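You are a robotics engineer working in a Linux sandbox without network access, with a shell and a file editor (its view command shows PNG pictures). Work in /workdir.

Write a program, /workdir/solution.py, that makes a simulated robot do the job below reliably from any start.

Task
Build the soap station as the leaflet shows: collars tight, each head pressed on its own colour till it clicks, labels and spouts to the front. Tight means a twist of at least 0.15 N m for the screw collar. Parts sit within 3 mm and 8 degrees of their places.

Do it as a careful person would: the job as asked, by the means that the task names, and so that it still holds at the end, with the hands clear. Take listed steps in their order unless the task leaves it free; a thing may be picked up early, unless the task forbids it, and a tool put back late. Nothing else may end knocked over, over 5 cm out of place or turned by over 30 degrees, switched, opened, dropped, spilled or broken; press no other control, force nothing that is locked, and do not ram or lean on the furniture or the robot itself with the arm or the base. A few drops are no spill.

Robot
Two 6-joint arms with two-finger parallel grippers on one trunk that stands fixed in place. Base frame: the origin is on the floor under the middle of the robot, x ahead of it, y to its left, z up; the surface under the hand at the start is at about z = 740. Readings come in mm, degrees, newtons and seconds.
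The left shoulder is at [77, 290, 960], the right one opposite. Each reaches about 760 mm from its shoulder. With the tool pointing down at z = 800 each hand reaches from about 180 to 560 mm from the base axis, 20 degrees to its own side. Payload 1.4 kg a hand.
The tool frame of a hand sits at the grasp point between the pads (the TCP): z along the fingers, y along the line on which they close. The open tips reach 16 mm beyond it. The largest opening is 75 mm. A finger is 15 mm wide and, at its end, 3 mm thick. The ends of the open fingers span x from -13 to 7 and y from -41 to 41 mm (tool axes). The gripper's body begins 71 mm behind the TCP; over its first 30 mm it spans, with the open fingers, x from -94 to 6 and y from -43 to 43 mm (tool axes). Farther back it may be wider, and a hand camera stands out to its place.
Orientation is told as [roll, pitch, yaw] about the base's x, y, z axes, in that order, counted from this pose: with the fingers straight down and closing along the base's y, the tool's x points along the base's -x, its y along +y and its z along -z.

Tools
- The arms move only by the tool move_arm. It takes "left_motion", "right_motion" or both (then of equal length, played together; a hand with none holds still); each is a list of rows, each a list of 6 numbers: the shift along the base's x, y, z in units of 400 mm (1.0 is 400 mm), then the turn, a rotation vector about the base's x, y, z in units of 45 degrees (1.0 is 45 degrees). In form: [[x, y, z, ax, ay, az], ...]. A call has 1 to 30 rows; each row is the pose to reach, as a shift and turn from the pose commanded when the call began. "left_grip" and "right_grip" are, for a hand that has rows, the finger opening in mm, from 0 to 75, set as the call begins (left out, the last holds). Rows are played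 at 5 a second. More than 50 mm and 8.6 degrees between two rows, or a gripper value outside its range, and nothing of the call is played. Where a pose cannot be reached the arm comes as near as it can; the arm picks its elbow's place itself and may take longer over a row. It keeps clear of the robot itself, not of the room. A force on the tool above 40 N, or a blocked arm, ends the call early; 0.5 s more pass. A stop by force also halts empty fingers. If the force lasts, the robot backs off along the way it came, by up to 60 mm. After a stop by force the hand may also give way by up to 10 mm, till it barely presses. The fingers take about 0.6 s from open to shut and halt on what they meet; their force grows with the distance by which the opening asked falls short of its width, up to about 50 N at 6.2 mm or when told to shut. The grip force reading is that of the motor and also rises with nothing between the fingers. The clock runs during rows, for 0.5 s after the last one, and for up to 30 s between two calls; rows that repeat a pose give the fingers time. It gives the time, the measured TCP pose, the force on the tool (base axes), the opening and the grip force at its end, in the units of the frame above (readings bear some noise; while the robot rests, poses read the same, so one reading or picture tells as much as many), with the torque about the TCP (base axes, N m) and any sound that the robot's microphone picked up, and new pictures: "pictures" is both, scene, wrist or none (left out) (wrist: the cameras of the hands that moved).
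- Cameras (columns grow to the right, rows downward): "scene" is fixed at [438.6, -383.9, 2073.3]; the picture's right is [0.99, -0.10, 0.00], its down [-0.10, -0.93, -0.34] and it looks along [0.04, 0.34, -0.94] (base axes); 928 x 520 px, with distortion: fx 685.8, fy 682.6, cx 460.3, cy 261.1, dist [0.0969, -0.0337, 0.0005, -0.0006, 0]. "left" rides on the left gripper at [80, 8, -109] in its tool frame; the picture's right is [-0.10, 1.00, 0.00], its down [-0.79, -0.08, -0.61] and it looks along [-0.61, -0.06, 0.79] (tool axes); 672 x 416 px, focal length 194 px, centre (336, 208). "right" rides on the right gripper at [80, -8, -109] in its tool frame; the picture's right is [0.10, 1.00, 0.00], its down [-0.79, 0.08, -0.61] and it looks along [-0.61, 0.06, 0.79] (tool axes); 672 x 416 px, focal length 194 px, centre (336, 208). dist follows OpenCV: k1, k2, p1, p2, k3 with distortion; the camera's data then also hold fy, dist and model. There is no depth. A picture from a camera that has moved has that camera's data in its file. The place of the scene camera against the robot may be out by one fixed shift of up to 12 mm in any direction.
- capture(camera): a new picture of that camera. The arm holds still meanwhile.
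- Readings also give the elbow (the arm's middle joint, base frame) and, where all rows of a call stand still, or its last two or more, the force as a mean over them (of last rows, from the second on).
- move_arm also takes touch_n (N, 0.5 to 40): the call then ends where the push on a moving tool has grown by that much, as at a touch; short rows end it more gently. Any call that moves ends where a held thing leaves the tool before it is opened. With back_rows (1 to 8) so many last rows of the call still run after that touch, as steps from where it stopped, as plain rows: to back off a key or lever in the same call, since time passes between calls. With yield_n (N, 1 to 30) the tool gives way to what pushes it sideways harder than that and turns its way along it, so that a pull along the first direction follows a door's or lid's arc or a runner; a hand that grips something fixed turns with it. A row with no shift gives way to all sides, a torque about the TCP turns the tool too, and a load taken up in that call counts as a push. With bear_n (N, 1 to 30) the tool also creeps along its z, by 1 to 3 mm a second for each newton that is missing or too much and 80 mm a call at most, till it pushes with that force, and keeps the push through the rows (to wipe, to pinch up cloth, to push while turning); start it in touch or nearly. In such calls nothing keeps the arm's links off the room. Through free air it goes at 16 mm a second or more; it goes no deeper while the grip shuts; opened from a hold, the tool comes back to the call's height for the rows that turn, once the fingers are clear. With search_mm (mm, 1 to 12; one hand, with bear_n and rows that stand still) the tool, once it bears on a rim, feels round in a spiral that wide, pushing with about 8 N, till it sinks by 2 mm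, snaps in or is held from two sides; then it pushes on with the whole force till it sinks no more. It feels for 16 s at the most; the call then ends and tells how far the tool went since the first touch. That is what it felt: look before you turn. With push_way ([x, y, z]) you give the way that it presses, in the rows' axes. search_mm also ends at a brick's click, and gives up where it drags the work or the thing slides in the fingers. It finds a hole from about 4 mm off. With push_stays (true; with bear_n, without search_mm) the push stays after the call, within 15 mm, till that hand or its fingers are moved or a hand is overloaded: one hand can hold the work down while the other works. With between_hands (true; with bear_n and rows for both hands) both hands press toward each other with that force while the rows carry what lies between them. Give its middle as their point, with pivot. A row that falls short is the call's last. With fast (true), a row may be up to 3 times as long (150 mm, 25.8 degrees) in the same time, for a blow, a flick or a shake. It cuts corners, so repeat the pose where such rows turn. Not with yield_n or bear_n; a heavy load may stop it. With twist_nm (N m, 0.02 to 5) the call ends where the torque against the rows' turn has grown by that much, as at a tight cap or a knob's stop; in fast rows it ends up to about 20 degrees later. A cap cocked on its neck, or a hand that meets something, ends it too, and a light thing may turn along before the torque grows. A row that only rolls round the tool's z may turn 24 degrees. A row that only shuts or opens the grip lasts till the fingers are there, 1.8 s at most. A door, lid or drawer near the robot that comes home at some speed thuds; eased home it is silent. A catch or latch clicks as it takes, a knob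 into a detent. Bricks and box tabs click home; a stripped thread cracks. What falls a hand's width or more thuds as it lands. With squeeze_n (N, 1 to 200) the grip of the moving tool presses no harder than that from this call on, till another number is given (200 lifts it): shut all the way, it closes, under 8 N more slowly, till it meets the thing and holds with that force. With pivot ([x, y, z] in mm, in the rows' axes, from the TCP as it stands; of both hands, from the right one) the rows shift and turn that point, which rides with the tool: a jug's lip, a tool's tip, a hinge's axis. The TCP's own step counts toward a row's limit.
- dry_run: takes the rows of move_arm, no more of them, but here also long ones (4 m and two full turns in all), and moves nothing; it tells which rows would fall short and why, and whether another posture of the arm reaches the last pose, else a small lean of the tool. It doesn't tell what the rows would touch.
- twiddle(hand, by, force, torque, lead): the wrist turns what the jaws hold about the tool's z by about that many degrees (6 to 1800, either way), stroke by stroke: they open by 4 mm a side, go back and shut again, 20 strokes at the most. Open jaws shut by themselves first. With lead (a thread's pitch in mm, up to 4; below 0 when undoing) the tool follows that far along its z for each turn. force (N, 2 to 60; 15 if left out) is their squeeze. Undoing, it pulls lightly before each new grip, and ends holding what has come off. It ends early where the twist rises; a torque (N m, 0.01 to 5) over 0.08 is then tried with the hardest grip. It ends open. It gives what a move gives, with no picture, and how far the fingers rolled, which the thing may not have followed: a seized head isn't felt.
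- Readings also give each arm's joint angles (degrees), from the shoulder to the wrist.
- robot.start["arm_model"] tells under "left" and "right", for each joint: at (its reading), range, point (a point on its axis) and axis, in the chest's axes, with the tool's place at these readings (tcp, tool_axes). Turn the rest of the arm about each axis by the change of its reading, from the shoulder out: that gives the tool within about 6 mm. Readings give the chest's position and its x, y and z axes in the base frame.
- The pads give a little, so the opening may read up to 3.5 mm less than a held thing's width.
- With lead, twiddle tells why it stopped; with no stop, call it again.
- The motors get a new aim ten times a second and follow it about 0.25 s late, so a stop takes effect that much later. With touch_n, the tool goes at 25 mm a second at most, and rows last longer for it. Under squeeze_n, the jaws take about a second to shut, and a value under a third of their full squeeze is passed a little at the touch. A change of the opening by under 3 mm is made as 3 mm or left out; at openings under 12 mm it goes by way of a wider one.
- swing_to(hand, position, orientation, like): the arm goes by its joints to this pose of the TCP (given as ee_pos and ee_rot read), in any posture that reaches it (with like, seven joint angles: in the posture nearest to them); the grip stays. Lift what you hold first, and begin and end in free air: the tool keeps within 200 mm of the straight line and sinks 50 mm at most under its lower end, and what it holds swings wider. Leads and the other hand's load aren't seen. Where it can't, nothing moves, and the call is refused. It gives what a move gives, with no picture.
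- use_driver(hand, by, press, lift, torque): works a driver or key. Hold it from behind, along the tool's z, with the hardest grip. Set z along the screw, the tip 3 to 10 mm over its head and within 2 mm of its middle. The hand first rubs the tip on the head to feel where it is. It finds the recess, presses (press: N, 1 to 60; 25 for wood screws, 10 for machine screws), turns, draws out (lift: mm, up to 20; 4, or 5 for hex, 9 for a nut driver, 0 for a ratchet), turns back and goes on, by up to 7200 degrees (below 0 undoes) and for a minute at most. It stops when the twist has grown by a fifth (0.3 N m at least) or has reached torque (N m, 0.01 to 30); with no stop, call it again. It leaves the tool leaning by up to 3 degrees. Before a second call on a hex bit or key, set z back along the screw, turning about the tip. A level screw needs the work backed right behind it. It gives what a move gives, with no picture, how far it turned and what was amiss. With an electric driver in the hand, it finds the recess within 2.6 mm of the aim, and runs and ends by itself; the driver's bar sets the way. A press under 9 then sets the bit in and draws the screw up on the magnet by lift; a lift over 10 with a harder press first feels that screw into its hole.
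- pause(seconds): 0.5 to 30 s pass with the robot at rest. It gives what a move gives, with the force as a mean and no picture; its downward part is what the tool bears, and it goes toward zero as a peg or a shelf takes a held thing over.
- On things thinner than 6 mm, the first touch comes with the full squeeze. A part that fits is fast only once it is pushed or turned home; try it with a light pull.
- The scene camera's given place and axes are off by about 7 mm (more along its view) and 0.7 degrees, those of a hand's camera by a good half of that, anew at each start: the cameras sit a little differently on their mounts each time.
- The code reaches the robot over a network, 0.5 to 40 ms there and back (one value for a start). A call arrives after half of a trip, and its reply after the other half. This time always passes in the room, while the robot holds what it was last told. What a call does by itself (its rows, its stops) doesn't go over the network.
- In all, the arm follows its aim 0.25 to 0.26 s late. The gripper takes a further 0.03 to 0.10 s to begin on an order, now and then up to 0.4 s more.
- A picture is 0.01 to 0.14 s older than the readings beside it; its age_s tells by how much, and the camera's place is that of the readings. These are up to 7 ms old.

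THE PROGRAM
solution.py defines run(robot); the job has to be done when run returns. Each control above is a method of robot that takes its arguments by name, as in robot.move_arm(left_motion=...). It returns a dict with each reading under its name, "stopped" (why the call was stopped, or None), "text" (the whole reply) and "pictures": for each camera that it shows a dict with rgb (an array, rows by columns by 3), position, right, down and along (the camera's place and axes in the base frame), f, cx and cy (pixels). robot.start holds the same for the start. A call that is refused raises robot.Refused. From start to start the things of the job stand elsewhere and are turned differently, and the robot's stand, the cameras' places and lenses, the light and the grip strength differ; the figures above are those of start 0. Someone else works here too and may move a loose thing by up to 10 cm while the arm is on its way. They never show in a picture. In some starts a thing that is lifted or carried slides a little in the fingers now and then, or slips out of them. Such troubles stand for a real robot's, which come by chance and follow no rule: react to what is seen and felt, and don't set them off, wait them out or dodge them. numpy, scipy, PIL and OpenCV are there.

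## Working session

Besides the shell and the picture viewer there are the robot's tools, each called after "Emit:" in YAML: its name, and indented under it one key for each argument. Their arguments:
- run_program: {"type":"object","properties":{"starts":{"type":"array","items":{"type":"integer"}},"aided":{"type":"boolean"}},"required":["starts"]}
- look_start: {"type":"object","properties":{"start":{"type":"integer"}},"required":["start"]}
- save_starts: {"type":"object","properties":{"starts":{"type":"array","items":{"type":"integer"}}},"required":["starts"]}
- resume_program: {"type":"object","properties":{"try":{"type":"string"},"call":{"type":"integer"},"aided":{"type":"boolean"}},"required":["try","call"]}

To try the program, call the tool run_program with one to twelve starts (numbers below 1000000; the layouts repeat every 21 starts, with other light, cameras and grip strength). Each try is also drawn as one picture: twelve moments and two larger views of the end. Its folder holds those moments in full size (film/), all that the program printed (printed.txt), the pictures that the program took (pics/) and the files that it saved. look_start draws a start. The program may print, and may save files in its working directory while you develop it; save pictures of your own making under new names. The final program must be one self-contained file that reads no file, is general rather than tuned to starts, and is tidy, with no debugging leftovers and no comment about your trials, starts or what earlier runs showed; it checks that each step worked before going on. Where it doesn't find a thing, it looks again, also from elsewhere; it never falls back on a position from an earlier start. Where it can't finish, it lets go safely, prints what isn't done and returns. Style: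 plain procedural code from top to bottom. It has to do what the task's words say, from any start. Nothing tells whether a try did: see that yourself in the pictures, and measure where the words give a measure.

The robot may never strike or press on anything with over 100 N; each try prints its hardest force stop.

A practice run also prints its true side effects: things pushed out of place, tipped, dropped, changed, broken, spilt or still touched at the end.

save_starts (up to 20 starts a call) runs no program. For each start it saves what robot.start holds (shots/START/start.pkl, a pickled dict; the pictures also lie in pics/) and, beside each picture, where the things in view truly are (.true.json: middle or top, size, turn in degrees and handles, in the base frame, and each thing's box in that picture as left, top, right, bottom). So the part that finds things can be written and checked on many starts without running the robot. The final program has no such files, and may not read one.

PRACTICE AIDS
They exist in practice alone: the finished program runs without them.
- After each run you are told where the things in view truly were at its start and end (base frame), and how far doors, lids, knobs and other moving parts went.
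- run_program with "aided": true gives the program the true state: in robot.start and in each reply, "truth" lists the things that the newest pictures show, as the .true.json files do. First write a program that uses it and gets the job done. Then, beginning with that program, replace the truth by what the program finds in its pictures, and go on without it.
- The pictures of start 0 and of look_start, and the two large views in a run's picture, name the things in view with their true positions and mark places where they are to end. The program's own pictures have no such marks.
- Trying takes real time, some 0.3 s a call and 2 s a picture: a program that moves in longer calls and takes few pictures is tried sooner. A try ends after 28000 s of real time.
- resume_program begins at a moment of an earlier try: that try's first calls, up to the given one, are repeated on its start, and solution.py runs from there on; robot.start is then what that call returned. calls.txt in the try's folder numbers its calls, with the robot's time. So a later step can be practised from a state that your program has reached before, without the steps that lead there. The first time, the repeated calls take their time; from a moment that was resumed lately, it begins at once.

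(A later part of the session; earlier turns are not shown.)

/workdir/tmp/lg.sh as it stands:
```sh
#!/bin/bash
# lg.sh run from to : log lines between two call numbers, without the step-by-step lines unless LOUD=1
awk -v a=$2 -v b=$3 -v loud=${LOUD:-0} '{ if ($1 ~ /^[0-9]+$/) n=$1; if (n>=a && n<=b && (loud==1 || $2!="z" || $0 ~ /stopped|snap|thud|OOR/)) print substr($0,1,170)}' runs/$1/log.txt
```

```bash
cd /workdir; cat src/50_motion.py src/55_survey.py
```

```text
# ---------------------------------------------------------------- keeping clear

def hand_points(hand, opening):
    return np.vstack([PALM_SKINS[hand]] + [FINGER_SKINS[side] + (0, side * opening / 2, 0) for side in (-1, 1)])


def gap_to(points, pose, bulk):
    """The least distance from points to a bulk at this pose; below zero they are inside."""
    local = moved(inverse(pose), points)
    least = np.inf
    for x, y, length, width, radius, bottom, top in bulk:
        u, v = np.abs(local[:, 0] - x) - length + radius, np.abs(local[:, 1] - y) - width + radius
        level = np.hypot(np.maximum(u, 0), np.maximum(v, 0)) + np.minimum(np.maximum(u, v), 0) - radius
        height = np.maximum(bottom - local[:, 2], local[:, 2] - top)
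        outside = np.hypot(np.maximum(level, 0), np.maximum(height, 0))
        least = min(least, (outside + np.minimum(np.maximum(level, height), 0)).min())
    return least


def clearance(points, without=()):
    """The least distance from points in the room to the things; 40 at the most."""
    low, high, least = points.min(0), points.max(0), 40.0
    for name, thing in THINGS.items():
        if name not in without and thing['hand'] is None and thing['pose'] is not None:
            place = thing['pose'][:3, 3]
            if math.hypot(*np.maximum(np.maximum(low - place, place - high), 0)) < thing['size'] + least:
                least = min(least, gap_to(points, thing['pose'], BULK[thing['kind']]))
    return least


def as_polar(hand, T):
    """A tool pose as azimuth and distance from the shoulder, height, yaw from the azimuth, lean and tilt."""
    x, y = T[:2, 3] - shoulder(hand)[:2, 3]
    azimuth, R = math.degrees(math.atan2(y, x)), T @ DOWN
    return np.array([azimuth, math.hypot(x, y), T[2, 3], wrapped(heading(R) - azimuth),
                     math.degrees(math.asin(np.clip(R[2, 0], -1, 1))), math.degrees(math.atan2(R[2, 1], R[2, 2]))])


def from_polar(hand, polar):
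    azimuth, distance, z, yaw, lean, tilt = polar
    x, y = moved(shoulder(hand) @ turn('z', azimuth), (distance, 0, 0))[:2]
    return aim((x, y, z), azimuth + yaw, lean, tilt)


def polar_line(hand, a, b):
    """Poses from a to b, both polar, about 20 mm or 4 degrees apart."""
    change = b - a
    length = np.linalg.norm([math.radians(change[0]) * max(a[1], b[1]), change[1], change[2]])
    count = max(1, math.ceil(max(length / 20, np.abs([change[0] + change[3], *change[4:]]).sum() / 4)))
    return [from_polar(hand, a + change * (i + 1) / count) for i in range(count)]


def route(hand, start, goal, opening, load=None, level=False):
    """Poses that lead from start to goal within reach and clear of everything, or None.

    The load is points on what the hand holds; with level, it is not tipped on the way.
    Where it can, the way leads high, above anything that may have been put on the table unseen,
    and well inside the arm's range.
    """
    points = hand_points(hand, opening) if load is None else np.vstack([hand_points(hand, opening), load])

    def room(T):
        """The clearance at a pose, and the height above the table."""
        there = moved(T, points)
        return min(clearance(there), there[:, 2].min() - TABLE), there[:, 2].min() - TABLE

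    def passable(T, high):
        """Near either end, less is asked: no more than there is at that end."""
        wanted = np.min([(2 + 6 * high, 18, 130 * high)]
                        + [np.add(there, (0.04 * high * max(0, apart(T, end) - 40) - 1, 0.15 * max(0, apart(T, end) - 20) - 1.5,
                                          max(0, math.dist(T[:2, 3], end[:2, 3]) - 15) - 2)) for end, *there in ends], axis=0)
        return leeway(hand, T) > wanted[0] and np.greater(room(T), wanted[1:]).all()

    def free(p, q, high=False):
        poses = polar_line(hand, p, q)
        return all(passable(T, high) for T in poses[::-4] + poses)

    def over(high):
        """A way up, across and down again."""
        for height, distance in itertools.product(np.arange(min(a[2], b[2]), 1060, 30), (800, 600, 530, 450)):
            way = [a] + [np.r_[end[0], min(end[1], distance), max(end[2], height), end[3:]] for end in (a, b)] + [b]
            if all(free(way[i], way[i + 1], high) for i in (1, 0, 2)):
                return way
        return None

    def grow(tree, target):
        """Add a branch towards the target to a list of (polar pose, way to it)."""
        node, way = min(tree, key=lambda item: np.linalg.norm((item[0] - target) * weights))
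        share = min(1.0, 120 / (np.linalg.norm((target - node) * weights) + 1e-6))
        new = node + (target - node) * share
        if free(node, new):
            tree.append((new, way + [new]))
            return share == 1 or grow(tree, target)
        return False

    def roundabout():
        """A way found by growing trees from both ends until they meet."""
        low = np.r_[min(a[0], b[0]) - 35, 200, 800, -140, np.minimum(a, b)[4:] - (0 if level else 20, 0)]
        top = np.r_[max(a[0], b[0]) + 35, 680, 1090, 140, np.maximum(a, b)[4:] + (0 if level else 25, 0)]
        trees, chance = ([(a, [a])], [(b, [b])]), np.random.default_rng(0)
        for attempt in range(700):
            this, other = trees[attempt % 2], trees[1 - attempt % 2]
            size = len(this)
            target = chance.uniform(low, top)
            if attempt % 3 == 0:
                target = this[0][0] + (target - this[0][0]) * chance.random(6) / 2
            grow(this, np.minimum(target, (np.inf,) * 4 + (86, np.inf)))
            if len(this) > size and grow(other, this[-1][0]):
                return trees[0][-1][1] + trees[1][-1][1][-2::-1]
        return None

    ends = [(end, leeway(hand, end), *room(end)) for end in (start, goal)]
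    a, b, weights = as_polar(hand, start), as_polar(hand, goal), np.array([7, 1, 1, 2, 3.5, 3.5])
    high_way = [a, b] if free(a, b, True) else over(True)
    way = high_way or over(False) or roundabout()
    if way is None:
        return None
    poses, at = [], 0
    while at < len(way) - 1:
        to = next(i for i in range(len(way) - 1, at, -1) if i == at + 1 or free(way[at], way[i], bool(high_way)))
        poses, at = poses + polar_line(hand, way[at], way[to]), to
    return poses


# ---------------------------------------------------------------- moving

PARKING = (30, 260, 1000, 0, 0)
WRIST_STIFFNESS = 240.0   # N mm for each degree


def as_row(start, T):
    return np.r_[(T[:3, 3] - start[:3, 3]) / 400, untwist(T @ inverse(start))[:3] / 45]


def command_for(hand, T):
    """The pose to command so that the tool truly comes to this one."""
    command = shoulder(hand) @ forward(hand, joints_for(hand, T)[0])
    trim = ARMS[hand]['trim']
    return shift(*command[:3, 3]) @ twist(trim) @ shift(*-command[:3, 3]) @ command


def play(hand, poses, grip=None, rest=0, **options):
    """Move the tool through these poses, then rest for some rows."""
    commands = [command_for(hand, T) for T in poses]
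    if grip is not None:
        options[hand + '_grip'], ARMS[hand]['shut'] = float(grip), grip == 0
    return send(hand, commands + (commands[-1:] or [ARMS[hand]['command']]) * rest, **options)


def in_steps(commands):
    """The poses after the first, with more between them where a step is too long for one row."""
    steps = []
    for before, command in zip(commands, commands[1:]):
        row = as_row(before, command)
        count = max(1, math.ceil(max(np.linalg.norm(row[:3]) * 400 / 45, np.linalg.norm(row[3:]) * 45 / 8.2)))
        steps += [shift(*(before[:3, 3] + row[:3] * 400 * share)) @ twist(np.r_[row[3:] * 45 * share, 0, 0, 0])
                  @ shift(*-before[:3, 3]) @ before for share in np.arange(1, count + 1) / count]
    return steps


def dropped(hand):
    """Note that a hand no longer holds its thing, and give the trouble to raise."""
    thing = THINGS[ARMS[hand]['held']]
    thing.update(hand=None, base=None, seat=None, pose=None, last=tool(hand) @ inverse(ARMS[hand]['grasp']))
    ARMS[hand].update(held=None, grasp=None)
    return Trouble(f"the {thing['name']} slipped out of the fingers")


def send(hand, commands, may_stop=False, **options):
    """Give the arm rows for these commanded poses. Gives why it stopped, if it may, or None."""
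    arm = ARMS[hand]
    while commands:
        commands = in_steps([arm['command']] + commands)
        rows = [as_row(arm['command'], command) for command in commands[:30]]
        rows = list(itertools.takewhile(lambda row: np.linalg.norm(row[3:]) < 3.7, rows))
        try:
            reply = JOB['reply'] = JOB['robot'].move_arm(**{hand + '_motion': [row.tolist() for row in rows]}, **options)
        except JOB['robot'].Refused as refusal:
            raise Trouble(f'a move of the {hand} hand was refused: {refusal}') from None
        arm['command'], commands = commands[len(rows) - 1], commands[len(rows):]
        if reply['stopped'] or 'out of reach' in reply['text']:
            arm['command'], arm['trim'] = read_pose(hand), np.zeros(6)
        if arm['held'] and 'left the tool' in str(reply['stopped']):
            raise dropped(hand)
        if reply['stopped'] and not may_stop:
            raise Trouble(f"the {hand} hand was stopped: {reply['stopped']}")
        if reply['stopped']:
            return reply['stopped']
    return None


def meets_body(hand, poses):
    """Ask the robot whether its own body is in the way of these poses, which lead on from where the tool is."""
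    some = poses[::-math.ceil(len(poses) / 30)][::-1]
    rows = [as_row(ARMS[hand]['command'], command_for(hand, T)).tolist() for T in some]
    try:
        return "robot's body" in JOB['robot'].dry_run(**{hand + '_motion': rows})['text']
    except JOB['robot'].Refused:
        return False


def glide(hand, T, speed=12.0, **options):
    """Move straight to a pose, gently at both ends, at about this many mm a row."""
    arm = ARMS[hand]
    start = true_pose(hand, backward(hand, inverse(shoulder(hand)) @ arm['command'])[0], arm['errors'])
    start = shift(*start[:3, 3]) @ inverse(twist(arm['trim'])) @ shift(*-start[:3, 3]) @ start
    change = untwist(inverse(start) @ T)
    bend = np.abs(joints_for(hand, T)[0] - joints_for(hand, start)[0]).max()
    count = 3 + int(max(np.linalg.norm(change[3:]), 3 * np.linalg.norm(change[:3]), 2.5 * bend) / speed)
    return play(hand, [start @ twist(change * (1 - math.cos(math.pi * (i + 1) / count)) / 2) for i in range(count)], **options)


def shortfall(hand, T):
    """The turn and shift, in the room's axes, that the tool lacks to this pose."""
    row = as_row(tool(hand), T)
    return np.r_[row[3:] * 45, row[:3] * 400]


def nudge(hand, T, **options):
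    """A short, gentle move."""
    before = ARMS[hand]['command']
    change = untwist(inverse(before) @ command_for(hand, T))
    return send(hand, [before @ twist(change * share) for share in (0.15, 0.5, 0.85, 1)], **options)


def steer(hand, T):
    """Make up for what the soft joints fall short of this pose, in the moves to come."""
    limit = np.repeat((3.0, 12.0), 3)
    ARMS[hand]['trim'] = np.clip(ARMS[hand]['trim'] + shortfall(hand, T) * (0.3, 0.3, 0.3, 0.5, 0.5, 0.3), -limit, limit)


def braced(hand, T, push):
    """The pose to aim at so that the soft wrist gives way to this one when the tool pushes down."""
    q = joints_for(hand, T)[0]
    levers = np.array([(forward(hand, q + step) - forward(hand, q))[2, 3] for step in np.eye(6)[3:]]) / math.radians(1)
    return true_pose(hand, q - np.r_[0, 0, 0, push * levers / WRIST_STIFFNESS], ARMS[hand]['errors'])


def descend(hand, T, start=12):
    """Come down to this pose in short, even steps, steering on the way, so that friction keeps its direction."""
    glide(hand, raised(T, start + 3), 8)
    nudge(hand, raised(T, start))
    for height in range(start, 0, -3):
        steer(hand, raised(T, height))
        nudge(hand, raised(T, height - 3))


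def load_points(hand):
    """Points on what the hand holds, in the tool's axes."""
    arm = ARMS[hand]
    return moved(inverse(arm['grasp']), THINGS[arm['held']]['skin']) if arm['held'] else None


def post(hand, azimuth, distance, z, yaw, lean):
    """A pose given for the left hand, or its mirror image for the right one."""
    return from_polar(hand, (azimuth * SIDE[hand], distance, z, yaw * SIDE[hand], lean, 0))


def paced(hand, poses):
    """Cut a line of close poses into legs, with a pose for each row: no joint turns fast, and each leg's ends are gentle."""
    joints = np.array([joints_for(hand, T)[0] for T in poses])
    due = np.r_[0, np.cumsum(np.maximum(np.abs(np.diff(joints, axis=0)).max(1) / 8, 0.5))]
    legs = math.ceil(due[-1] / 18)
    rows = np.arange(int(due[-1] / legs) + 4)
    gone = np.cumsum(np.minimum(1, np.minimum((rows + 1) / 2, (len(rows) - rows) / 5)))
    along = interp1d(due / due[-1], joints, axis=0)
    return [[true_pose(hand, q, ARMS[hand]['errors']) for q in along((leg + gone / gone[-1]) / legs)] for leg in range(legs)]


def travel(hand, goal, grip=None, alone=True):
    """Go to a pose round whatever is in the way, with the other hand parked."""
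    if alone:
        park('left' if hand == 'right' else 'right')
    arm = ARMS[hand]
    opening = max(JOB['reply'][hand + '_opening'], grip or 0)
    level = bool(arm['held']) and THINGS[arm['held']]['kind'] in ('bottle', 'bar')
    poses = route(hand, tool(hand), goal, opening, load_points(hand), level)
    if poses is None:
        raise Trouble(f'the {hand} hand has no free way')
    arm['trim'] = np.zeros(6)
    stopped = any(play(hand, leg, grip, may_stop=True) for leg in paced(hand, [tool(hand)] + poses))
    if apart(tool(hand), goal) > (15 if stopped else 30):
        raise Trouble(f'the {hand} hand does not get to its place')


def park(hand):
    if apart(tool(hand), post(hand, *PARKING)) > 40:
        travel(hand, post(hand, *PARKING), alone=False)


def look(hand):
    """A view from a hand's camera, once the arm has stopped swinging."""
    for _ in range(5):
        before, JOB['reply'] = read_pose(hand), JOB['robot'].pause(seconds=0.5)
        if apart(before, read_pose(hand)) < 1.2:
            break
    return make_view(hand, JOB['robot'].capture(camera=hand)['pictures'][hand])


def in_sight(hand, T, point):
    """Whether a point is within the camera's picture with the tool at this pose."""
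    view = make_view(hand, JOB['robot'].start['pictures'][hand])
    return in_picture(view, moved(inverse(T @ ARMS[hand]['mount']), point))


def begin(robot):
    JOB.update(robot=robot, reply=robot.start)
    THINGS.clear()
    add_thing('stand', 'stand', np.eye(4))
    for hand in SIDE:
        picture = robot.start['pictures'][hand]
        eye = shift(*picture['position'])
        eye[:3, :3] = Rotation.from_matrix(np.array([picture['right'], picture['down'], picture['along']]).T).as_matrix()
        ARMS[hand] = dict(mount=inverse(read_pose(hand)) @ eye, command=read_pose(hand), trim=np.zeros(6),
                          held=None, grasp=None, shut=False)
        set_errors(hand, np.zeros(18))
# ---------------------------------------------------------------- looking round

# Where each hand takes its first pictures: azimuth, distance, height, yaw and lean.
SURVEY = ((-35, 300, 970, 0, 10), (-25, 380, 980, 0, 40), (-30, 380, 950, 40, 0), (-35, 410, 950, -50, 8),
          (0, 330, 960, -70, 15), (25, 380, 970, -90, 10), (10, 360, 990, 0, 35), (-10, 380, 970, 95, 10), PARKING)


def views_from(places):
    """A view from each of these (hand, tool pose) that there is a way to."""
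    for hand, T in places:
        try:
            travel(hand, T, 75)
        except Trouble:
            continue
        yield look(hand)


def survey_views():
    return list(views_from((hand, post(hand, *place)) for hand in SIDE for place in SURVEY))


def vantages(point, hands):
    """(hand, tool pose, camera's place) for the views that can be had of a point."""
    options = []
    for hand, yaw, lean, aside in itertools.product(hands, range(0, 360, 20), (0, -20, 20, 40, 55), (0, -150, 150)):
        T = aim(point, yaw, lean) @ shift(-20, aside, -170 + abs(aside) / 2)
        T = raised(T, max(0, TABLE + 165 - T[2, 3]))
        if leeway(hand, T) > 8 and clearance(moved(T, hand_points(hand, 75))) > 25:
            options.append((hand, T, (T @ ARMS[hand]['mount'])[:3, 3]))
    return options


def views_of(point, hands=tuple(SIDE), count=5, side=None):
    """New views of a point, each from as far as can be from those before; with a side, only from that direction."""
    options, eyes = vantages(point, hands), []
    if side is not None:
        options = [item for item in options if (item[2] - point) @ side > 0.45 * math.dist(item[2], point) + 20]
    for _ in range(min(count, len(options))):
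        hand, T, eye = options.pop(int(np.argmax([
            min((math.dist(eye, other) for other in eyes), default=0) - apart(T, tool(hand)) / 4 for hand, T, eye in options])))
        eyes.append(eye)
        yield from views_from([(hand, T)])


def good_fits(views, guesses, **options):
    """(view, fit of the holder) for those of one hand's views in which the holder fits well."""
    fits = [(view, fit_thing(view, THINGS['holder'], on_table(guess, 3, 1), guess, **options))
            for view, guess in zip(views, guesses)]
    usual = np.percentile([result['share'] for _, result in fits], 80)
    return [(view, result) for view, result in fits if result['share'] > max(0.3, 0.72 * usual) and result['length'] > 40]


def gauge(views):
    """Find the holder, and by it the errors of both arms. Tells whether that worked."""
    def own(hand):
        return [view for view in views if view['hand'] == hand]

    def sightings(hand):
        return good_fits(own(hand), itertools.repeat(holder['pose']), slide=9, sway=(1, 4))

    holder = add_thing('holder', 'holder')
    seen = {hand: [(candidates(holder, [view], shift(), 1, reach=450) or [(0, shift())])[0] for view in own(hand)]
            for hand in SIDE}
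    best, first = max(seen['left'] + seen['right'], key=lambda item: item[0])[1], []
    for hand in SIDE:
        guesses = [turned_like(pose, best) if apart(pose, best) < 70 else best for _, pose in seen[hand]]
        first.append(good_fits(own(hand), guesses, slide=18, sway=(3, 10)))
    if min(map(len, first)) < 2:
        return False
    holder['pose'] = best
    calibrate_arms(first[0] + first[1])
    find_leaflet(views)
    for hand in SIDE:
        views.extend(views_of(raised(holder['pose'], 40)[:3, 3], [hand], 8 - len(sightings(hand))))
    calibrate_arms(sightings('left') + sightings('right'))
    set_pose(holder, holder['pose'])
    return True


def find_leaflet(views):
    """The leaflet is only something to keep clear of."""
    THINGS.pop('leaflet', None)
    leaflet = add_thing('leaflet', 'leaflet')
    for score, pose in candidates(leaflet, views, shift(), 1):
        if score > 0.45:
            set_pose(leaflet, pose)
    if leaflet['pose'] is None:
        del THINGS['leaflet']


def make_sure_of_front(thing, views):
    """Tell the front from these views and, while it is in doubt, from views of the two likeliest sides."""
    find_front(thing, views)
    sides = [-(thing['pose'] @ turn('z', k * SYMMETRY[thing['kind']]))[:3, 1] for k in np.argsort(-thing['votes'])[:2]]
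    middle = moved(thing['pose'], (0, 0, 45))
    more = itertools.chain(*(views_of(middle, count=2, side=side) for side in sides))
    while front_in_doubt(thing) and (view := next(more, None)):
        find_front(thing, [view])
    if thing['kind'] == 'holder' and front_in_doubt(thing):
        raise Stuck("the front of the holder can't be told")


def search(thing):
    """Look for a thing round where it last was, then all over the table."""
    views = survey_views()
    if thing['last'] is not None:
        views += views_of((*thing['last'][:2, 3], TABLE + 20), count=3)
        find(thing, views, 9, centre=thing['last'][:2, 3], reach=250)
    if thing['pose'] is None:
        find(thing, views, 9)
    if thing['pose'] is None:
        for place in ((750, 300), (750, -100), (500, -500), (250, -200), (250, 200), (500, 550)):
            views += views_of((*place, TABLE), count=2)
        if not find(thing, views, 9):
            raise Stuck(f"the {thing['name']} is nowhere to be seen")
    if thing['kind'] in ('holder', 'bottle'):
        make_sure_of_front(thing, views)


def survey():
    """Find everything that the job needs."""
    views = survey_views()
    for hand in SIDE:
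        calibrate_mount(hand, [view for view in views if view['hand'] == hand])
    if not gauge(views):
        for place in ((350, 200), (350, -200), (550, 0)):
            for hand in SIDE:
                views += views_of((*place, TABLE), [hand], 2)
        if not gauge(views):
            raise Stuck('the holder is nowhere to be seen')
    find_leaflet(views)
    block = add_thing('block', 'block')
    for number in (1, 2, 3):
        set_seat(add_thing(f'insert {number}', 'insert'), block, shift(60 * (number - 2), 0, 100.5))
    loose = ([block, add_thing('bar', 'bar')]
             + [add_thing(f'{colour} {kind}', kind, None, colour) for kind in ('bottle', 'head') for colour in COLOURS]
             + [add_thing(f'collar {number}', 'collar') for number in (1, 2, 3)])
    for thing in loose:
        find(thing, views)
    for thing in [THINGS['holder']] + loose:
        if thing['pose'] is None:
            search(thing)
        elif thing['kind'] in ('holder', 'bottle'):
            make_sure_of_front(thing, views)
    JOB['places'] = [thing['pose'][:2, 3] for thing in loose] + [
        (THINGS['holder']['pose'][:2, 3] + JOB['robot'].start[hand + '_ee_pos'][:2]) / 2 for hand in SIDE]
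```

```bash
cd /workdir; cat src/60_plan.py; cat dev/e2.py
```

```text
# ---------------------------------------------------------------- choosing a grip

LEANS = (0, 10, -10, 20, -20, 30, -30, 40, -40, 50, 60, 70, 78, 85)
LIFT = dict(bottle=70, bar=45, insert=108, collar=35, head=35)      # straight up from where it is taken
HOVER = dict(bottle=36, bar=42, insert=104, collar=60, head=40)     # where it is lined up, above its seat
ENTRY = dict(bottle=27, bar=31, insert=32, collar=32, head=13)      # just short of the narrow part of the way
SHORT = dict(bottle=0, bar=12, insert=0, collar=10, head=0)         # where it is let go


def lifted(T, by):
    """A pose raised straight up or, close to the robot's stand, up and away from it."""
    return shift(0.8 * by * (T[0, 3] < 215), 0, by) @ T


def grip_at(point, yaw, lean, width, cost=0.0, floor=None, skew=0, tilt=0, depth=8.0):
    """A way to take a thing: the tool's pose on it before the fingers shut, and once they hold it.

    The fingertips reach past the point by the depth; with a floor, they come down to that height.
    Fingers that shut askew turn the thing square to them.
    """
    T = shift(*point) @ turn('x', tilt) @ aim((0, 0, 0), yaw, lean) @ shift(z=depth - 16)
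    if floor is not None:
        T = raised(T, floor - moved(T, [(-7, 0, 17), (7.5, 0, 17)])[:, 2].min())
    return dict(pose=shift(*point) @ turn('z', skew) @ inverse(shift(*point)) @ T, held=T, width=width, skew=skew, tilt=tilt,
                opening=min(75.0, width + 16 + abs(skew) * 0.6),
                cost=cost + 0.1 * abs(lean) + 0.8 * abs(skew) + 0.8 * abs(tilt))


def grips(kind):
    """The ways to take a thing that stands upright, in its own axes."""
    around, origin = range(0, 360, 15), (0, 0, 0)
    if kind == 'bottle':
        return ([grip_at((0, 0, 68), yaw, lean, 48) for yaw in range(0, 360, 90) for lean in LEANS]
                + [grip_at(origin, yaw, lean, 24, 5, 93.5) for yaw in around for lean in LEANS])
    if kind == 'bar':
        return [grip_at((x, 0, 0), yaw, lean, 42, abs(x) / 3 + 10 * (floor > 0), floor, skew, tilt)
                for x in (0, -25, 25) for yaw in (0, 180) for skew in (0, -10, 10, -18, 18, -26, 26)
                for lean in (0, 15, -15, 30, -30, 38, 45, 50) for floor, tilt in ((-5, 0), (3, 0), (0.5, -16), (0.5, 16))]
    if kind == 'insert':
        return ([grip_at(origin, yaw, lean, 13, 0, 4.5) for yaw in range(0, 360, 10) for lean in LEANS]
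                + [grip_at(origin, yaw, 85, 13, 20, 4.5, depth=3.5) for yaw in range(0, 360, 10)])
    if kind == 'collar':
        return [grip_at(origin, yaw, lean, 33, 0, 4.5) for yaw in around for lean in LEANS[:11]]
    return [grip_at(origin, yaw, lean, 27, abs(wrapped(yaw - 90, 180)) / 15, 4.5) for yaw in around
            for lean in LEANS[:11] if abs(wrapped(yaw - 90, 180)) <= 45]


def reach_cost(hand, T, lift):
    least = min(leeway(hand, T), leeway(hand, lifted(T, lift)))
    return 0.02 * max(0, 22 - least) ** 2 if least > 0.5 else math.inf


def room_cost(hand, thing, pose, grasp, lift, opening):
    """How cramped the hand is on a thing at this pose, and on the way up."""
    points, *higher = (moved(lifted(pose @ grasp, up), hand_points(hand, opening)) for up in (0, lift / 2, lift))
    palm = points[:len(PALM_SKINS[hand])]
    least = min(palm[:, 2].min() - TABLE - 5, gap_to(palm, pose, BULK[thing['kind']]),
                *(clearance(some, [thing['name']]) for some in (points, *higher)))
    if least < 2.5 or points[:, 2].min() < TABLE + 2.5 or gap_to(points, pose, BULK[thing['kind']]) < 1.5:
        return math.inf
    return 0.15 * max(0, 12 - least) ** 2


def grip_cost(hand, thing, pose, grip, use):
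    """How awkward a grip is to 'take', to 'leave' or to 'fit' a thing at this pose; infinite if it can't be used."""
    kind = thing['kind']
    low, high = (SHORT[kind], HOVER[kind]) if use == 'fit' else (0, LIFT[kind])
    grasp, opening = (grip['pose'], grip['opening']) if use == 'take' else (grip['held'], grip['width'] + 10)
    cost = reach_cost(hand, raised(pose @ grasp, low), high - low)
    if cost < math.inf:
        cost += room_cost(hand, thing, raised(pose, low), grasp, high - low, opening)
    if cost < math.inf and use == 'take' and grip['skew']:
        turned = moved(pose @ grasp @ inverse(grip['held']), thing['skin'])
        cost += math.inf if clearance(turned, [thing['name'], 'rest']) < 8 else 0
    if cost < math.inf and use == 'take' and kind == 'bar':   # the shut fingers must not catch a bottle below it
        least = clearance(moved(pose @ grip['held'], hand_points(hand, grip['width'])), ['bar', 'rest'])
        cost += math.inf if least < 3 else 2 * max(0, 8 - least) ** 2
    if kind == 'bar' and use == 'fit':   # it lies askew in a tilted hand, and hides the holder from one that leans far
        cost += 3 * abs(grip['tilt']) + 1.5 * max(0, slant(grasp @ DOWN) - 28)
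    return cost


def goals_like(thing, goal):
    """The poses in which a thing is as good as at this goal."""
    period = dict(bar=180, insert=10, collar=15).get(thing['kind'], 360)
    return [goal @ turn('z', yaw) for yaw in range(0, 360, period)]


def usable(thing, poses, use, among=None):
    """(cost, hand, number of the grip, pose) for the grips that work on a thing at any of these poses, best first.

    An earlier result may name the grips to choose among. A grip that is like one tried before counts as worse.
    """
    found, costs = [], {}
    choices = list(itertools.product(SIDE, range(len(GRIPS[thing['kind']]))))
    if among:
        choices = list(dict.fromkeys(item[1:3] for item in among))[:100]
    for (hand, number), pose in itertools.product(choices, poses):
        grip = GRIPS[thing['kind']][number]
        T = pose @ grip['pose' if use == 'take' else 'held']
        key = hand, grip['width'], (np.round(T, 3) + 0.0).tobytes()
        if key not in costs:
            costs[key] = grip_cost(hand, thing, pose, grip, use) + 4 * sum(
                hand == other and np.linalg.norm(untwist(inverse(T) @ tried)[:3]) < 25 for other, tried in thing['tried'])
        if costs[key] < math.inf:
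            found.append((costs[key] + grip['cost'] / 2, hand, number, pose))
    return sorted(found, key=lambda item: item[0])


def carries(thing, takes, puts):
    """The plans that join a way of taking a thing to a way of putting it, best first."""
    ends = {}
    for cost, hand, number, goal in puts:
        ends.setdefault((hand, number), []).append((cost, goal))
    plans = [dict(cost=cost + more + np.linalg.norm(untwist(inverse(start) @ goal)[:3]) / 400, hand=hand, number=number,
                  grip=GRIPS[thing['kind']][number], start=start, goal=goal)
             for cost, hand, number, start in takes for more, goal in ends.get((hand, number), ())]
    return sorted(plans, key=lambda plan: plan['cost'])


def can_approach(hand, thing, T, opening):
    """Whether there is a way to a tool pose on a thing. Near the robot's own body, the robot is asked."""
    way = route(hand, tool(hand), lifted(T, LIFT[thing['kind']]), opening)
    near = gap_to(moved(T, hand_points(hand, opening)), np.eye(4), BULK['stand']) < 60
    return way is not None and not (near and meets_body(hand, way + [T]))


def has_way(thing, plan):
    hand, kind, grip = plan['hand'], thing['kind'], plan['grip']
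    T = plan['start'] @ grip['pose']
    if not can_approach(hand, thing, T, grip['opening']):
        return False
    thing['hand'] = hand
    way = route(hand, lifted(T, LIFT[kind]), raised(plan['goal'] @ grip['held'], HOVER[kind]),
                grip['width'], moved(inverse(grip['held']), thing['skin']), kind in ('bottle', 'bar'))
    thing['hand'] = None
    return way is not None


def first_with_way(thing, plans):
    """The first of these plans that can be carried out, trying each tool pose once and only so many."""
    failed = []
    for plan in plans:
        T = plan['start'] @ plan['grip']['pose']
        if len(failed) < 12 and not any(np.allclose(T, other, atol=0.01) for other in failed):
            if has_way(thing, plan):
                return plan
            failed.append(T)
    return None


def free_spots(thing):
    """For each of a few places where a thing can be set down, the poses that it may have there.

    They lie among the other things, and so on the table. The bar is laid on the bottles' necks, between its holes.
    """
    if thing['kind'] == 'bar':
        return [[THINGS['holder']['pose'] @ shift(x, 0, FLOOR + NECK_TOP) @ turn('z', yaw)
                 for x in (-PITCH / 2, PITCH / 2) for yaw in (0, 180)]]
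    known = np.array([other['last'][:2, 3] for other in THINGS.values() if other['kind'] not in ('stand', 'leaflet')])
    sides = ConvexHull(np.vstack([known, JOB['places']])).equations
    spots = []
    for x, y in itertools.product(range(260, 640, 20), range(-440, 441, 20)):
        if (sides @ (x, y, 1)).max() < 10:
            room = min(gap_to(np.array([(x, y, TABLE + z) for z in (5, 110)]), other['pose'], BULK[other['kind']])
                       for other in THINGS.values() if other is not thing and other['pose'] is not None)
            spots.append((min(room, 110) - abs(math.hypot(x - 60, abs(y) - 300) - 380) / 8, x, y))
    chosen = []
    for _, x, y in sorted(spots, reverse=True):
        if all(math.dist((x, y), other) > 90 for other in chosen):
            chosen.append((x, y))
    return [[pose for pose in (shift(x, y, TABLE) @ turn('z', yaw) @ RESTS[thing['kind']][0] for yaw in range(0, 360, 30))
             if clearance(moved(pose, thing['skin']), [thing['name']]) > 15] for x, y in chosen[:6]]


def plan_relay(thing, takes, puts):
    """The best plan for setting a thing down such that it can then be carried to its goal, or None."""
    best = None
    for poses in free_spots(thing):
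        onward = {id(plan['start']): plan['cost'] for plan in carries(thing, usable(thing, poses, 'take', puts), puts)[::-1]}
        plans = [dict(plan, cost=plan['cost'] + onward[id(plan['goal'])], relay=True)
                 for plan in carries(thing, takes, usable(thing, poses, 'leave', takes)) if id(plan['goal']) in onward]
        plan = first_with_way(thing, sorted(plans, key=lambda plan: plan['cost']))
        if plan and (best is None or plan['cost'] < best['cost']):
            best = plan
        if best and best['cost'] < takes[0][0] + puts[0][0] + 6:
            break
    return best


def plan_carry(thing, goal):
    """How to bring a thing to its goal: straight there or, where that is awkward, first to a better place."""
    takes, puts = usable(thing, [thing['pose']], 'take'), usable(thing, goals_like(thing, goal), 'fit')
    if not takes or not puts:
        return None
    plan = first_with_way(thing, carries(thing, takes, puts))
    needed = plan is None or front_in_doubt(thing)
    if needed or (plan['cost'] > takes[0][0] + puts[0][0] + 15 and thing['kind'] != 'insert'):
        relay = plan_relay(thing, takes, puts)
        if relay and (needed or relay['cost'] + 8 < plan['cost']):
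            return relay
    return plan


GRIPS = {kind: grips(kind) for kind in LIFT}
# development wrappers: logging, snapshots, resuming
import pickle,json,glob
RESUME=json.load(open('/workdir/tmp/resume.json')) if os.path.exists('/workdir/tmp/resume.json') else {}
_print=print;LOGF=[None]
def print(*a,**k):
    if LOGF[0] is None: LOGF[0]=open('log.txt','a')
    k.pop('flush',None);_print(*a,file=LOGF[0],flush=True,**k)
    if isinstance(a[0],str) and a[0].startswith(('Trouble','Not done')) or 'END' in map(str,a[1:2]): _print(N() if 'robot' in JOB else '',*a,flush=True)
def N(): return JOB['robot'].n+JOB.get('n0',0)
def truth_of(kind_name,near=None):
    ts=[t for t in JOB.get('truth',[]) if kind_name in t['name']]
    return min(ts,key=lambda t:np.linalg.norm(np.subtract(t['centre'],near))) if ts else None
TN=dict(bottle='bottle',bar='locking bar',insert='pump insert',collar='collar',head='pump head')
_look=look
def look(hand):
    moves=[]
    for _ in range(5):
        before, JOB['reply'] = read_pose(hand), JOB['robot'].pause(seconds=0.5);moves.append(round(apart(before,read_pose(hand)),1))
        if moves[-1]<1.2: break
    if len(moves)>1: print(f'    {N()} SWING',moves)
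    pic=JOB['robot'].capture(camera=hand);v=make_view(hand,pic['pictures'][hand]);v['n']=N()
    if 'truth' in pic:
        JOB['truth']=pic['truth'];h=truth_of('station holder',(0,0,0))
        if h: JOB['H']=shift(*h['centre'][:2],740)@turn('z',h['yaw'])
        th=JOB.get('part')
        if th and 'H' in JOB and not JOB.get('quiet'):
            t=truth_of(TN[th['kind']],tool(hand)[:3,3])
            if t: print(f"    {N()} TRUE {t['name']} on holder",moved(inverse(JOB['H']),t['centre'])[:2],'foot',t['foot_top_z'][0]-740,'yaw',round(wrapped(t['yaw']-heading(JOB['H']))),'tilt',t['tilt'],flush=True)
    return v
_send=send
def send(hand,commands,may_stop=False,**o):
    try: return _send(hand,commands,may_stop,**o)
    finally:
        r=JOB['reply']
        if JOB.get('loud') or r['stopped'] or r.get('heard') or 'out of reach' in r['text']:
            T=true_pose(hand,backward(hand,inverse(shoulder(hand))@ARMS[hand]['command'])[0],ARMS[hand]['errors']);p=tool(hand)
            print(f"      {N()} z {p[2,3]-740:.1f} lag",-shortfall(hand,T)[3:]+ARMS[hand]['trim'][3:],'yaw',round(as_polar(hand,p)[3]),'F',r[hand+'_contact_force'],'Mz',r[hand+'_torque'][2],'op',r[hand+'_opening'],r['stopped'] or '',r.get('heard') or '','OOR' if 'out of reach' in r['text'] else '',flush=True)
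def traced(name,loud=None,quiet=None,show=lambda *a:''):
    f=globals()[name]
    def g(*a,**k):
        old=JOB.get('loud'),JOB.get('quiet'),VERBOSE[0];t0=time.process_time()
        if loud is not None: JOB['loud']=loud
        if quiet is not None: JOB['quiet']=quiet;VERBOSE[0]=not quiet
        print(f'{N()} {name}',show(*a),flush=True)
        try: return f(*a,**k)
        finally: JOB['loud'],JOB['quiet'],VERBOSE[0]=old
    globals()[name]=g
def _show_take(hand,thing,grip):
    JOB['part']=thing;return f"{hand} {thing['name']} w{grip['width']} {as_polar(hand,thing['pose']@grip['pose'])} in thing {as_polar('left',shoulder('left')@shift(300)@grip['pose'])[3:]}"
traced('take',show=_show_take);traced('survey',quiet=True);traced('search',quiet=True,show=lambda t:t['name']);traced('take_stock',quiet=True)
traced('lower',loud=True);traced('wiggle',loud=True);traced('push_down',loud=True);traced('press',show=lambda t,s:t['name']);traced('tighten',loud=True);traced('line_up',loud=False,show=lambda h,s:as_polar(h,THINGS['holder']['pose']@s@ARMS[h]['grasp']));traced('check');traced('set_down');traced('let_go',loud=False)
traced('make_sure_of_front',quiet=True,show=lambda t,v:t['name']);traced('check_label',quiet=True)
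_see_station=see_station
def see_station(view,*a):
    st,d=_see_station(view,*a)
    if view['held']:
        P=inverse(st)@camera(view)@inverse(view['grasp']@ARMS[view['hand']]['mount']);msg=''
        th=THINGS[view['held']];t=truth_of(TN[th['kind']],tool(view['hand'])[:3,3]) if 'H' in JOB else None
        if t:
            c=corners_of(th['shape']);e=moved(P,(c.min(0)+c.max(0))/2)-moved(inverse(JOB['H']),t['centre'])
            a=heading(inverse(st)@tool(view['hand'])@DOWN);msg=f"ERR {th['kind']} {moved(turn('z',-a),e)} lean {as_polar(view['hand'],tool(view['hand']))[4]:.0f}"
        print('    EST',view['held'],P[:3,3],round(heading(P),1),msg)
    return st,d
_see_held=see_held
def see_held(view,*a):
    s=_see_held(view,*a)
    print('    HELD z',round((tool(view['hand'])@inverse(view['grasp']))[2,3]-740,1),'sunk',round(s,1));return s
_recover=recover
def recover(*a):
    if JOB.get('saved')==N(): return _recover(*a)
    JOB['saved']=N();pickle.dump((ARMS,THINGS,{},JOB['places']),open(f'state_{N():04d}.pkl','wb'));print(N(),'state',round(JOB['reply']['time_s']),'s cpu',round(time.process_time()),flush=True)
    _recover(*a)
_run=run
def run(robot):
    robot=Log(robot)
    if RESUME and robot.start['time_s']>1:
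        A,T,R,P=pickle.load(open(f"/workdir/{RESUME['try']}/state_{RESUME['call']:04d}.pkl",'rb'));ARMS.update(A);THINGS.update(T)
        for a in A.values(): a.setdefault('shut',False)
        for t in T.values():
            for k,v in dict(tried=[],seen=True,fast=True,clicked=False,turned=0,votes=np.array([9.,0,0,0])).items(): t.setdefault(k,v)
        JOB.update(robot=robot,reply=robot.start,places=P,n0=RESUME['call']);fresh()
        global survey,begin
        survey=lambda:None;begin=lambda r:None
    if 'EXPERIMENT' in globals(): return EXPERIMENT(robot)
    _run(robot);print(N(),'END',round(JOB['reply']['time_s']),'s; fitted',len(group(THINGS['holder']))-1)
```

```bash
cd /workdir; python dev/m.py tmp/m.jpg 2 1.2 runs/045_start231/ov/{792,796,799,820}.jpg; LOUD=1 tmp/lg.sh runs/045_start231 750 830 | cut -c1-200 | head -90; cat dev/aid.py dev/e1.py dev/log.py
```

```text
import sys,os,time;sys.path.insert(0,'/workdir/dev')
from log import Log
np.set_printoptions(precision=1,suppress=True,linewidth=170)
COL={'soap':'purple','lotion':'orange','gel':'teal'}
def from_truth(ts):
    k=dict(insert=0,collar=0,head=0)
    for t in ts:
        n=t['name'];T=shift(*t['centre'][:2],t['foot_top_z'][0])@turn('z',t['yaw'])
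        if n=='soap station holder': add_thing('holder','holder',T)
        elif n=='locking bar': add_thing('bar','bar',T)
        elif n=='pump holder': add_thing('block','block',T)
        elif 'bottle' in n: c=COL[n.split()[0]];add_thing(c+' bottle','bottle',T,c)
        elif n=='pump insert': k['insert']+=1;add_thing(f"insert {k['insert']}",'insert',raised(T,95.5))
        elif n=='screw collar': k['collar']+=1;add_thing(f"collar {k['collar']}",'collar',T)
        elif n=='pump head': c=COLOURS[k['head']];k['head']+=1;add_thing(c+' head','head',T@shift(y=13.2),c)
def say(tag,hand,T=None):
    r=JOB['reply'];e=''
    if T is not None: row=as_row(T,tool(hand));e=f'err {row[:3]*400} {row[3:]*45}'
    print(JOB['robot'].n,tag,e,'F',r[hand+'_contact_force'],'M',r[hand+'_torque'],'op',r[hand+'_opening'],r[hand+'_grasp_force'],r['stopped'] or '',{k:v for k,v in r.items() if not k.startswith(('left_','right_','chest','pictures','text','stopped','truth','time_s'))} or '',flush=True)
def overlay(view,items,name,sc=2.5):
    im=np.clip(view['tones'][...,0]*190,0,255).astype(np.uint8)
    im=view['rgb'][:,:,::-1] if 'rgb' in view else np.dstack([im]*3)
    im=cv2.resize(np.ascontiguousarray(im[:300,120:560]),None,fx=sc,fy=sc,interpolation=cv2.INTER_CUBIC)
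    for k,(own,others) in enumerate(items):
        for u in outline(view,own,others)['pixels']: cv2.circle(im,tuple(np.round(((u-[120,0]+.5)*sc-.5)*16).astype(int)),12,[(0,255,0),(255,255,0),(0,0,255)][k%3],-1,cv2.LINE_AA,4)
    os.makedirs('ov',exist_ok=True);cv2.imwrite(f'ov/{name}.jpg',im)
_make_view=make_view
def make_view(hand,picture):
    return dict(_make_view(hand,picture),rgb=picture['rgb'],n=getattr(JOB.get('robot'),'n',0))
def saved_truth(s):
    import json;ts={}
    for c in('scene','left','right'):
        for t in json.load(open(f'/workdir/shots/{s}/pics/000_{c}.true.json'))['things']: ts[t['name'],tuple(t['centre'])]=t
    from_truth(ts.values())
_say=say
def say(tag,hand,T=None):
    JOB['reply']={k:v for k,v in JOB['reply'].items() if 'allow a turn' not in k};_say(tag,hand,T)
def pieces_of(thing,T): return [(T,p) for p in thing['shape']]
def fresh():
    for n,t in list(THINGS.items()):
        u=add_thing(n,t['kind'],t['pose'],t['colour']);t.update(shape=u['shape'],skin=u['skin']);THINGS[n]=t
def save_state(name):
    import pickle;pickle.dump((ARMS,THINGS,JOB['robot'].n),open('/workdir/tmp/'+name+'.pkl','wb'))
def load_state(robot,name):
    import pickle;A,T,n=pickle.load(open('/workdir/tmp/'+name+'.pkl','rb'));ARMS.update(A);THINGS.update(T);JOB.update(robot=robot,reply=robot.start);fresh()
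_fit_things=fit_things
VERBOSE=[True]
def fit_things(view,members,guess,doubt,**o):
    r=_fit_things(view,members,guess,doubt,**o)
    if VERBOSE[0]:
        names=[t['name'] for t,_ in members]
        print('   ',view.get('n'),'fit',names[0],len(names),round(r['share'],2),round(r['length']),untwist(inverse(guess)@r['pose']),flush=True)
        view.setdefault('items',[]).append(([(r['in_camera']@P,p) for t,P in members for p in t['shape']],surroundings(view,names)))
        overlay(view,view['items'],f"{view['n']:03d}")
    return r
import os,pickle,time,numpy as np,cv2
class Log:
    "dev wrapper: records each call and reply in calls.pkl"
    def __init__(s,robot):
        s.r=robot;s.start=robot.start;s.Refused=robot.Refused;os.makedirs('im',exist_ok=True);s.f=open('calls.pkl','wb');s.n=0
        s.dump('start',{},robot.start)
    def dump(s,name,kw,rep):
        rep=dict(rep)
        for c,p in rep.get('pictures',{}).items(): cv2.imwrite(f'im/{s.n:03d}_{c}.png',p['rgb'][:,:,::-1],[cv2.IMWRITE_PNG_COMPRESSION,1])
        rep['pictures']={c:{k:v for k,v in p.items() if k!='rgb'} for c,p in rep.get('pictures',{}).items()}
        pickle.dump((s.n,name,kw,rep),s.f);s.f.flush()
    def __getattr__(s,name):
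        def f(**kw):
            rep=getattr(s.r,name)(**kw);s.n+=1;s.dump(name,kw,rep);return rep
        return f
def load(run,rgb=True):
    out=[]
    with open(run+'/calls.pkl','rb') as f:
        while True:
            try: c=pickle.load(f)
            except EOFError: break
            if rgb:
                for cam,p in c[3]['pictures'].items():
                    im=cv2.imread(f'{run}/im/{c[0]:03d}_{cam}.png')
                    if im is not None: p['rgb']=im[:,:,::-1].copy()
            out.append(c)
    return outawk: fatal: cannot open file `runs/runs/045_start231/log.txt' for reading: No such file or directory
```

View /workdir/tmp/m.jpg

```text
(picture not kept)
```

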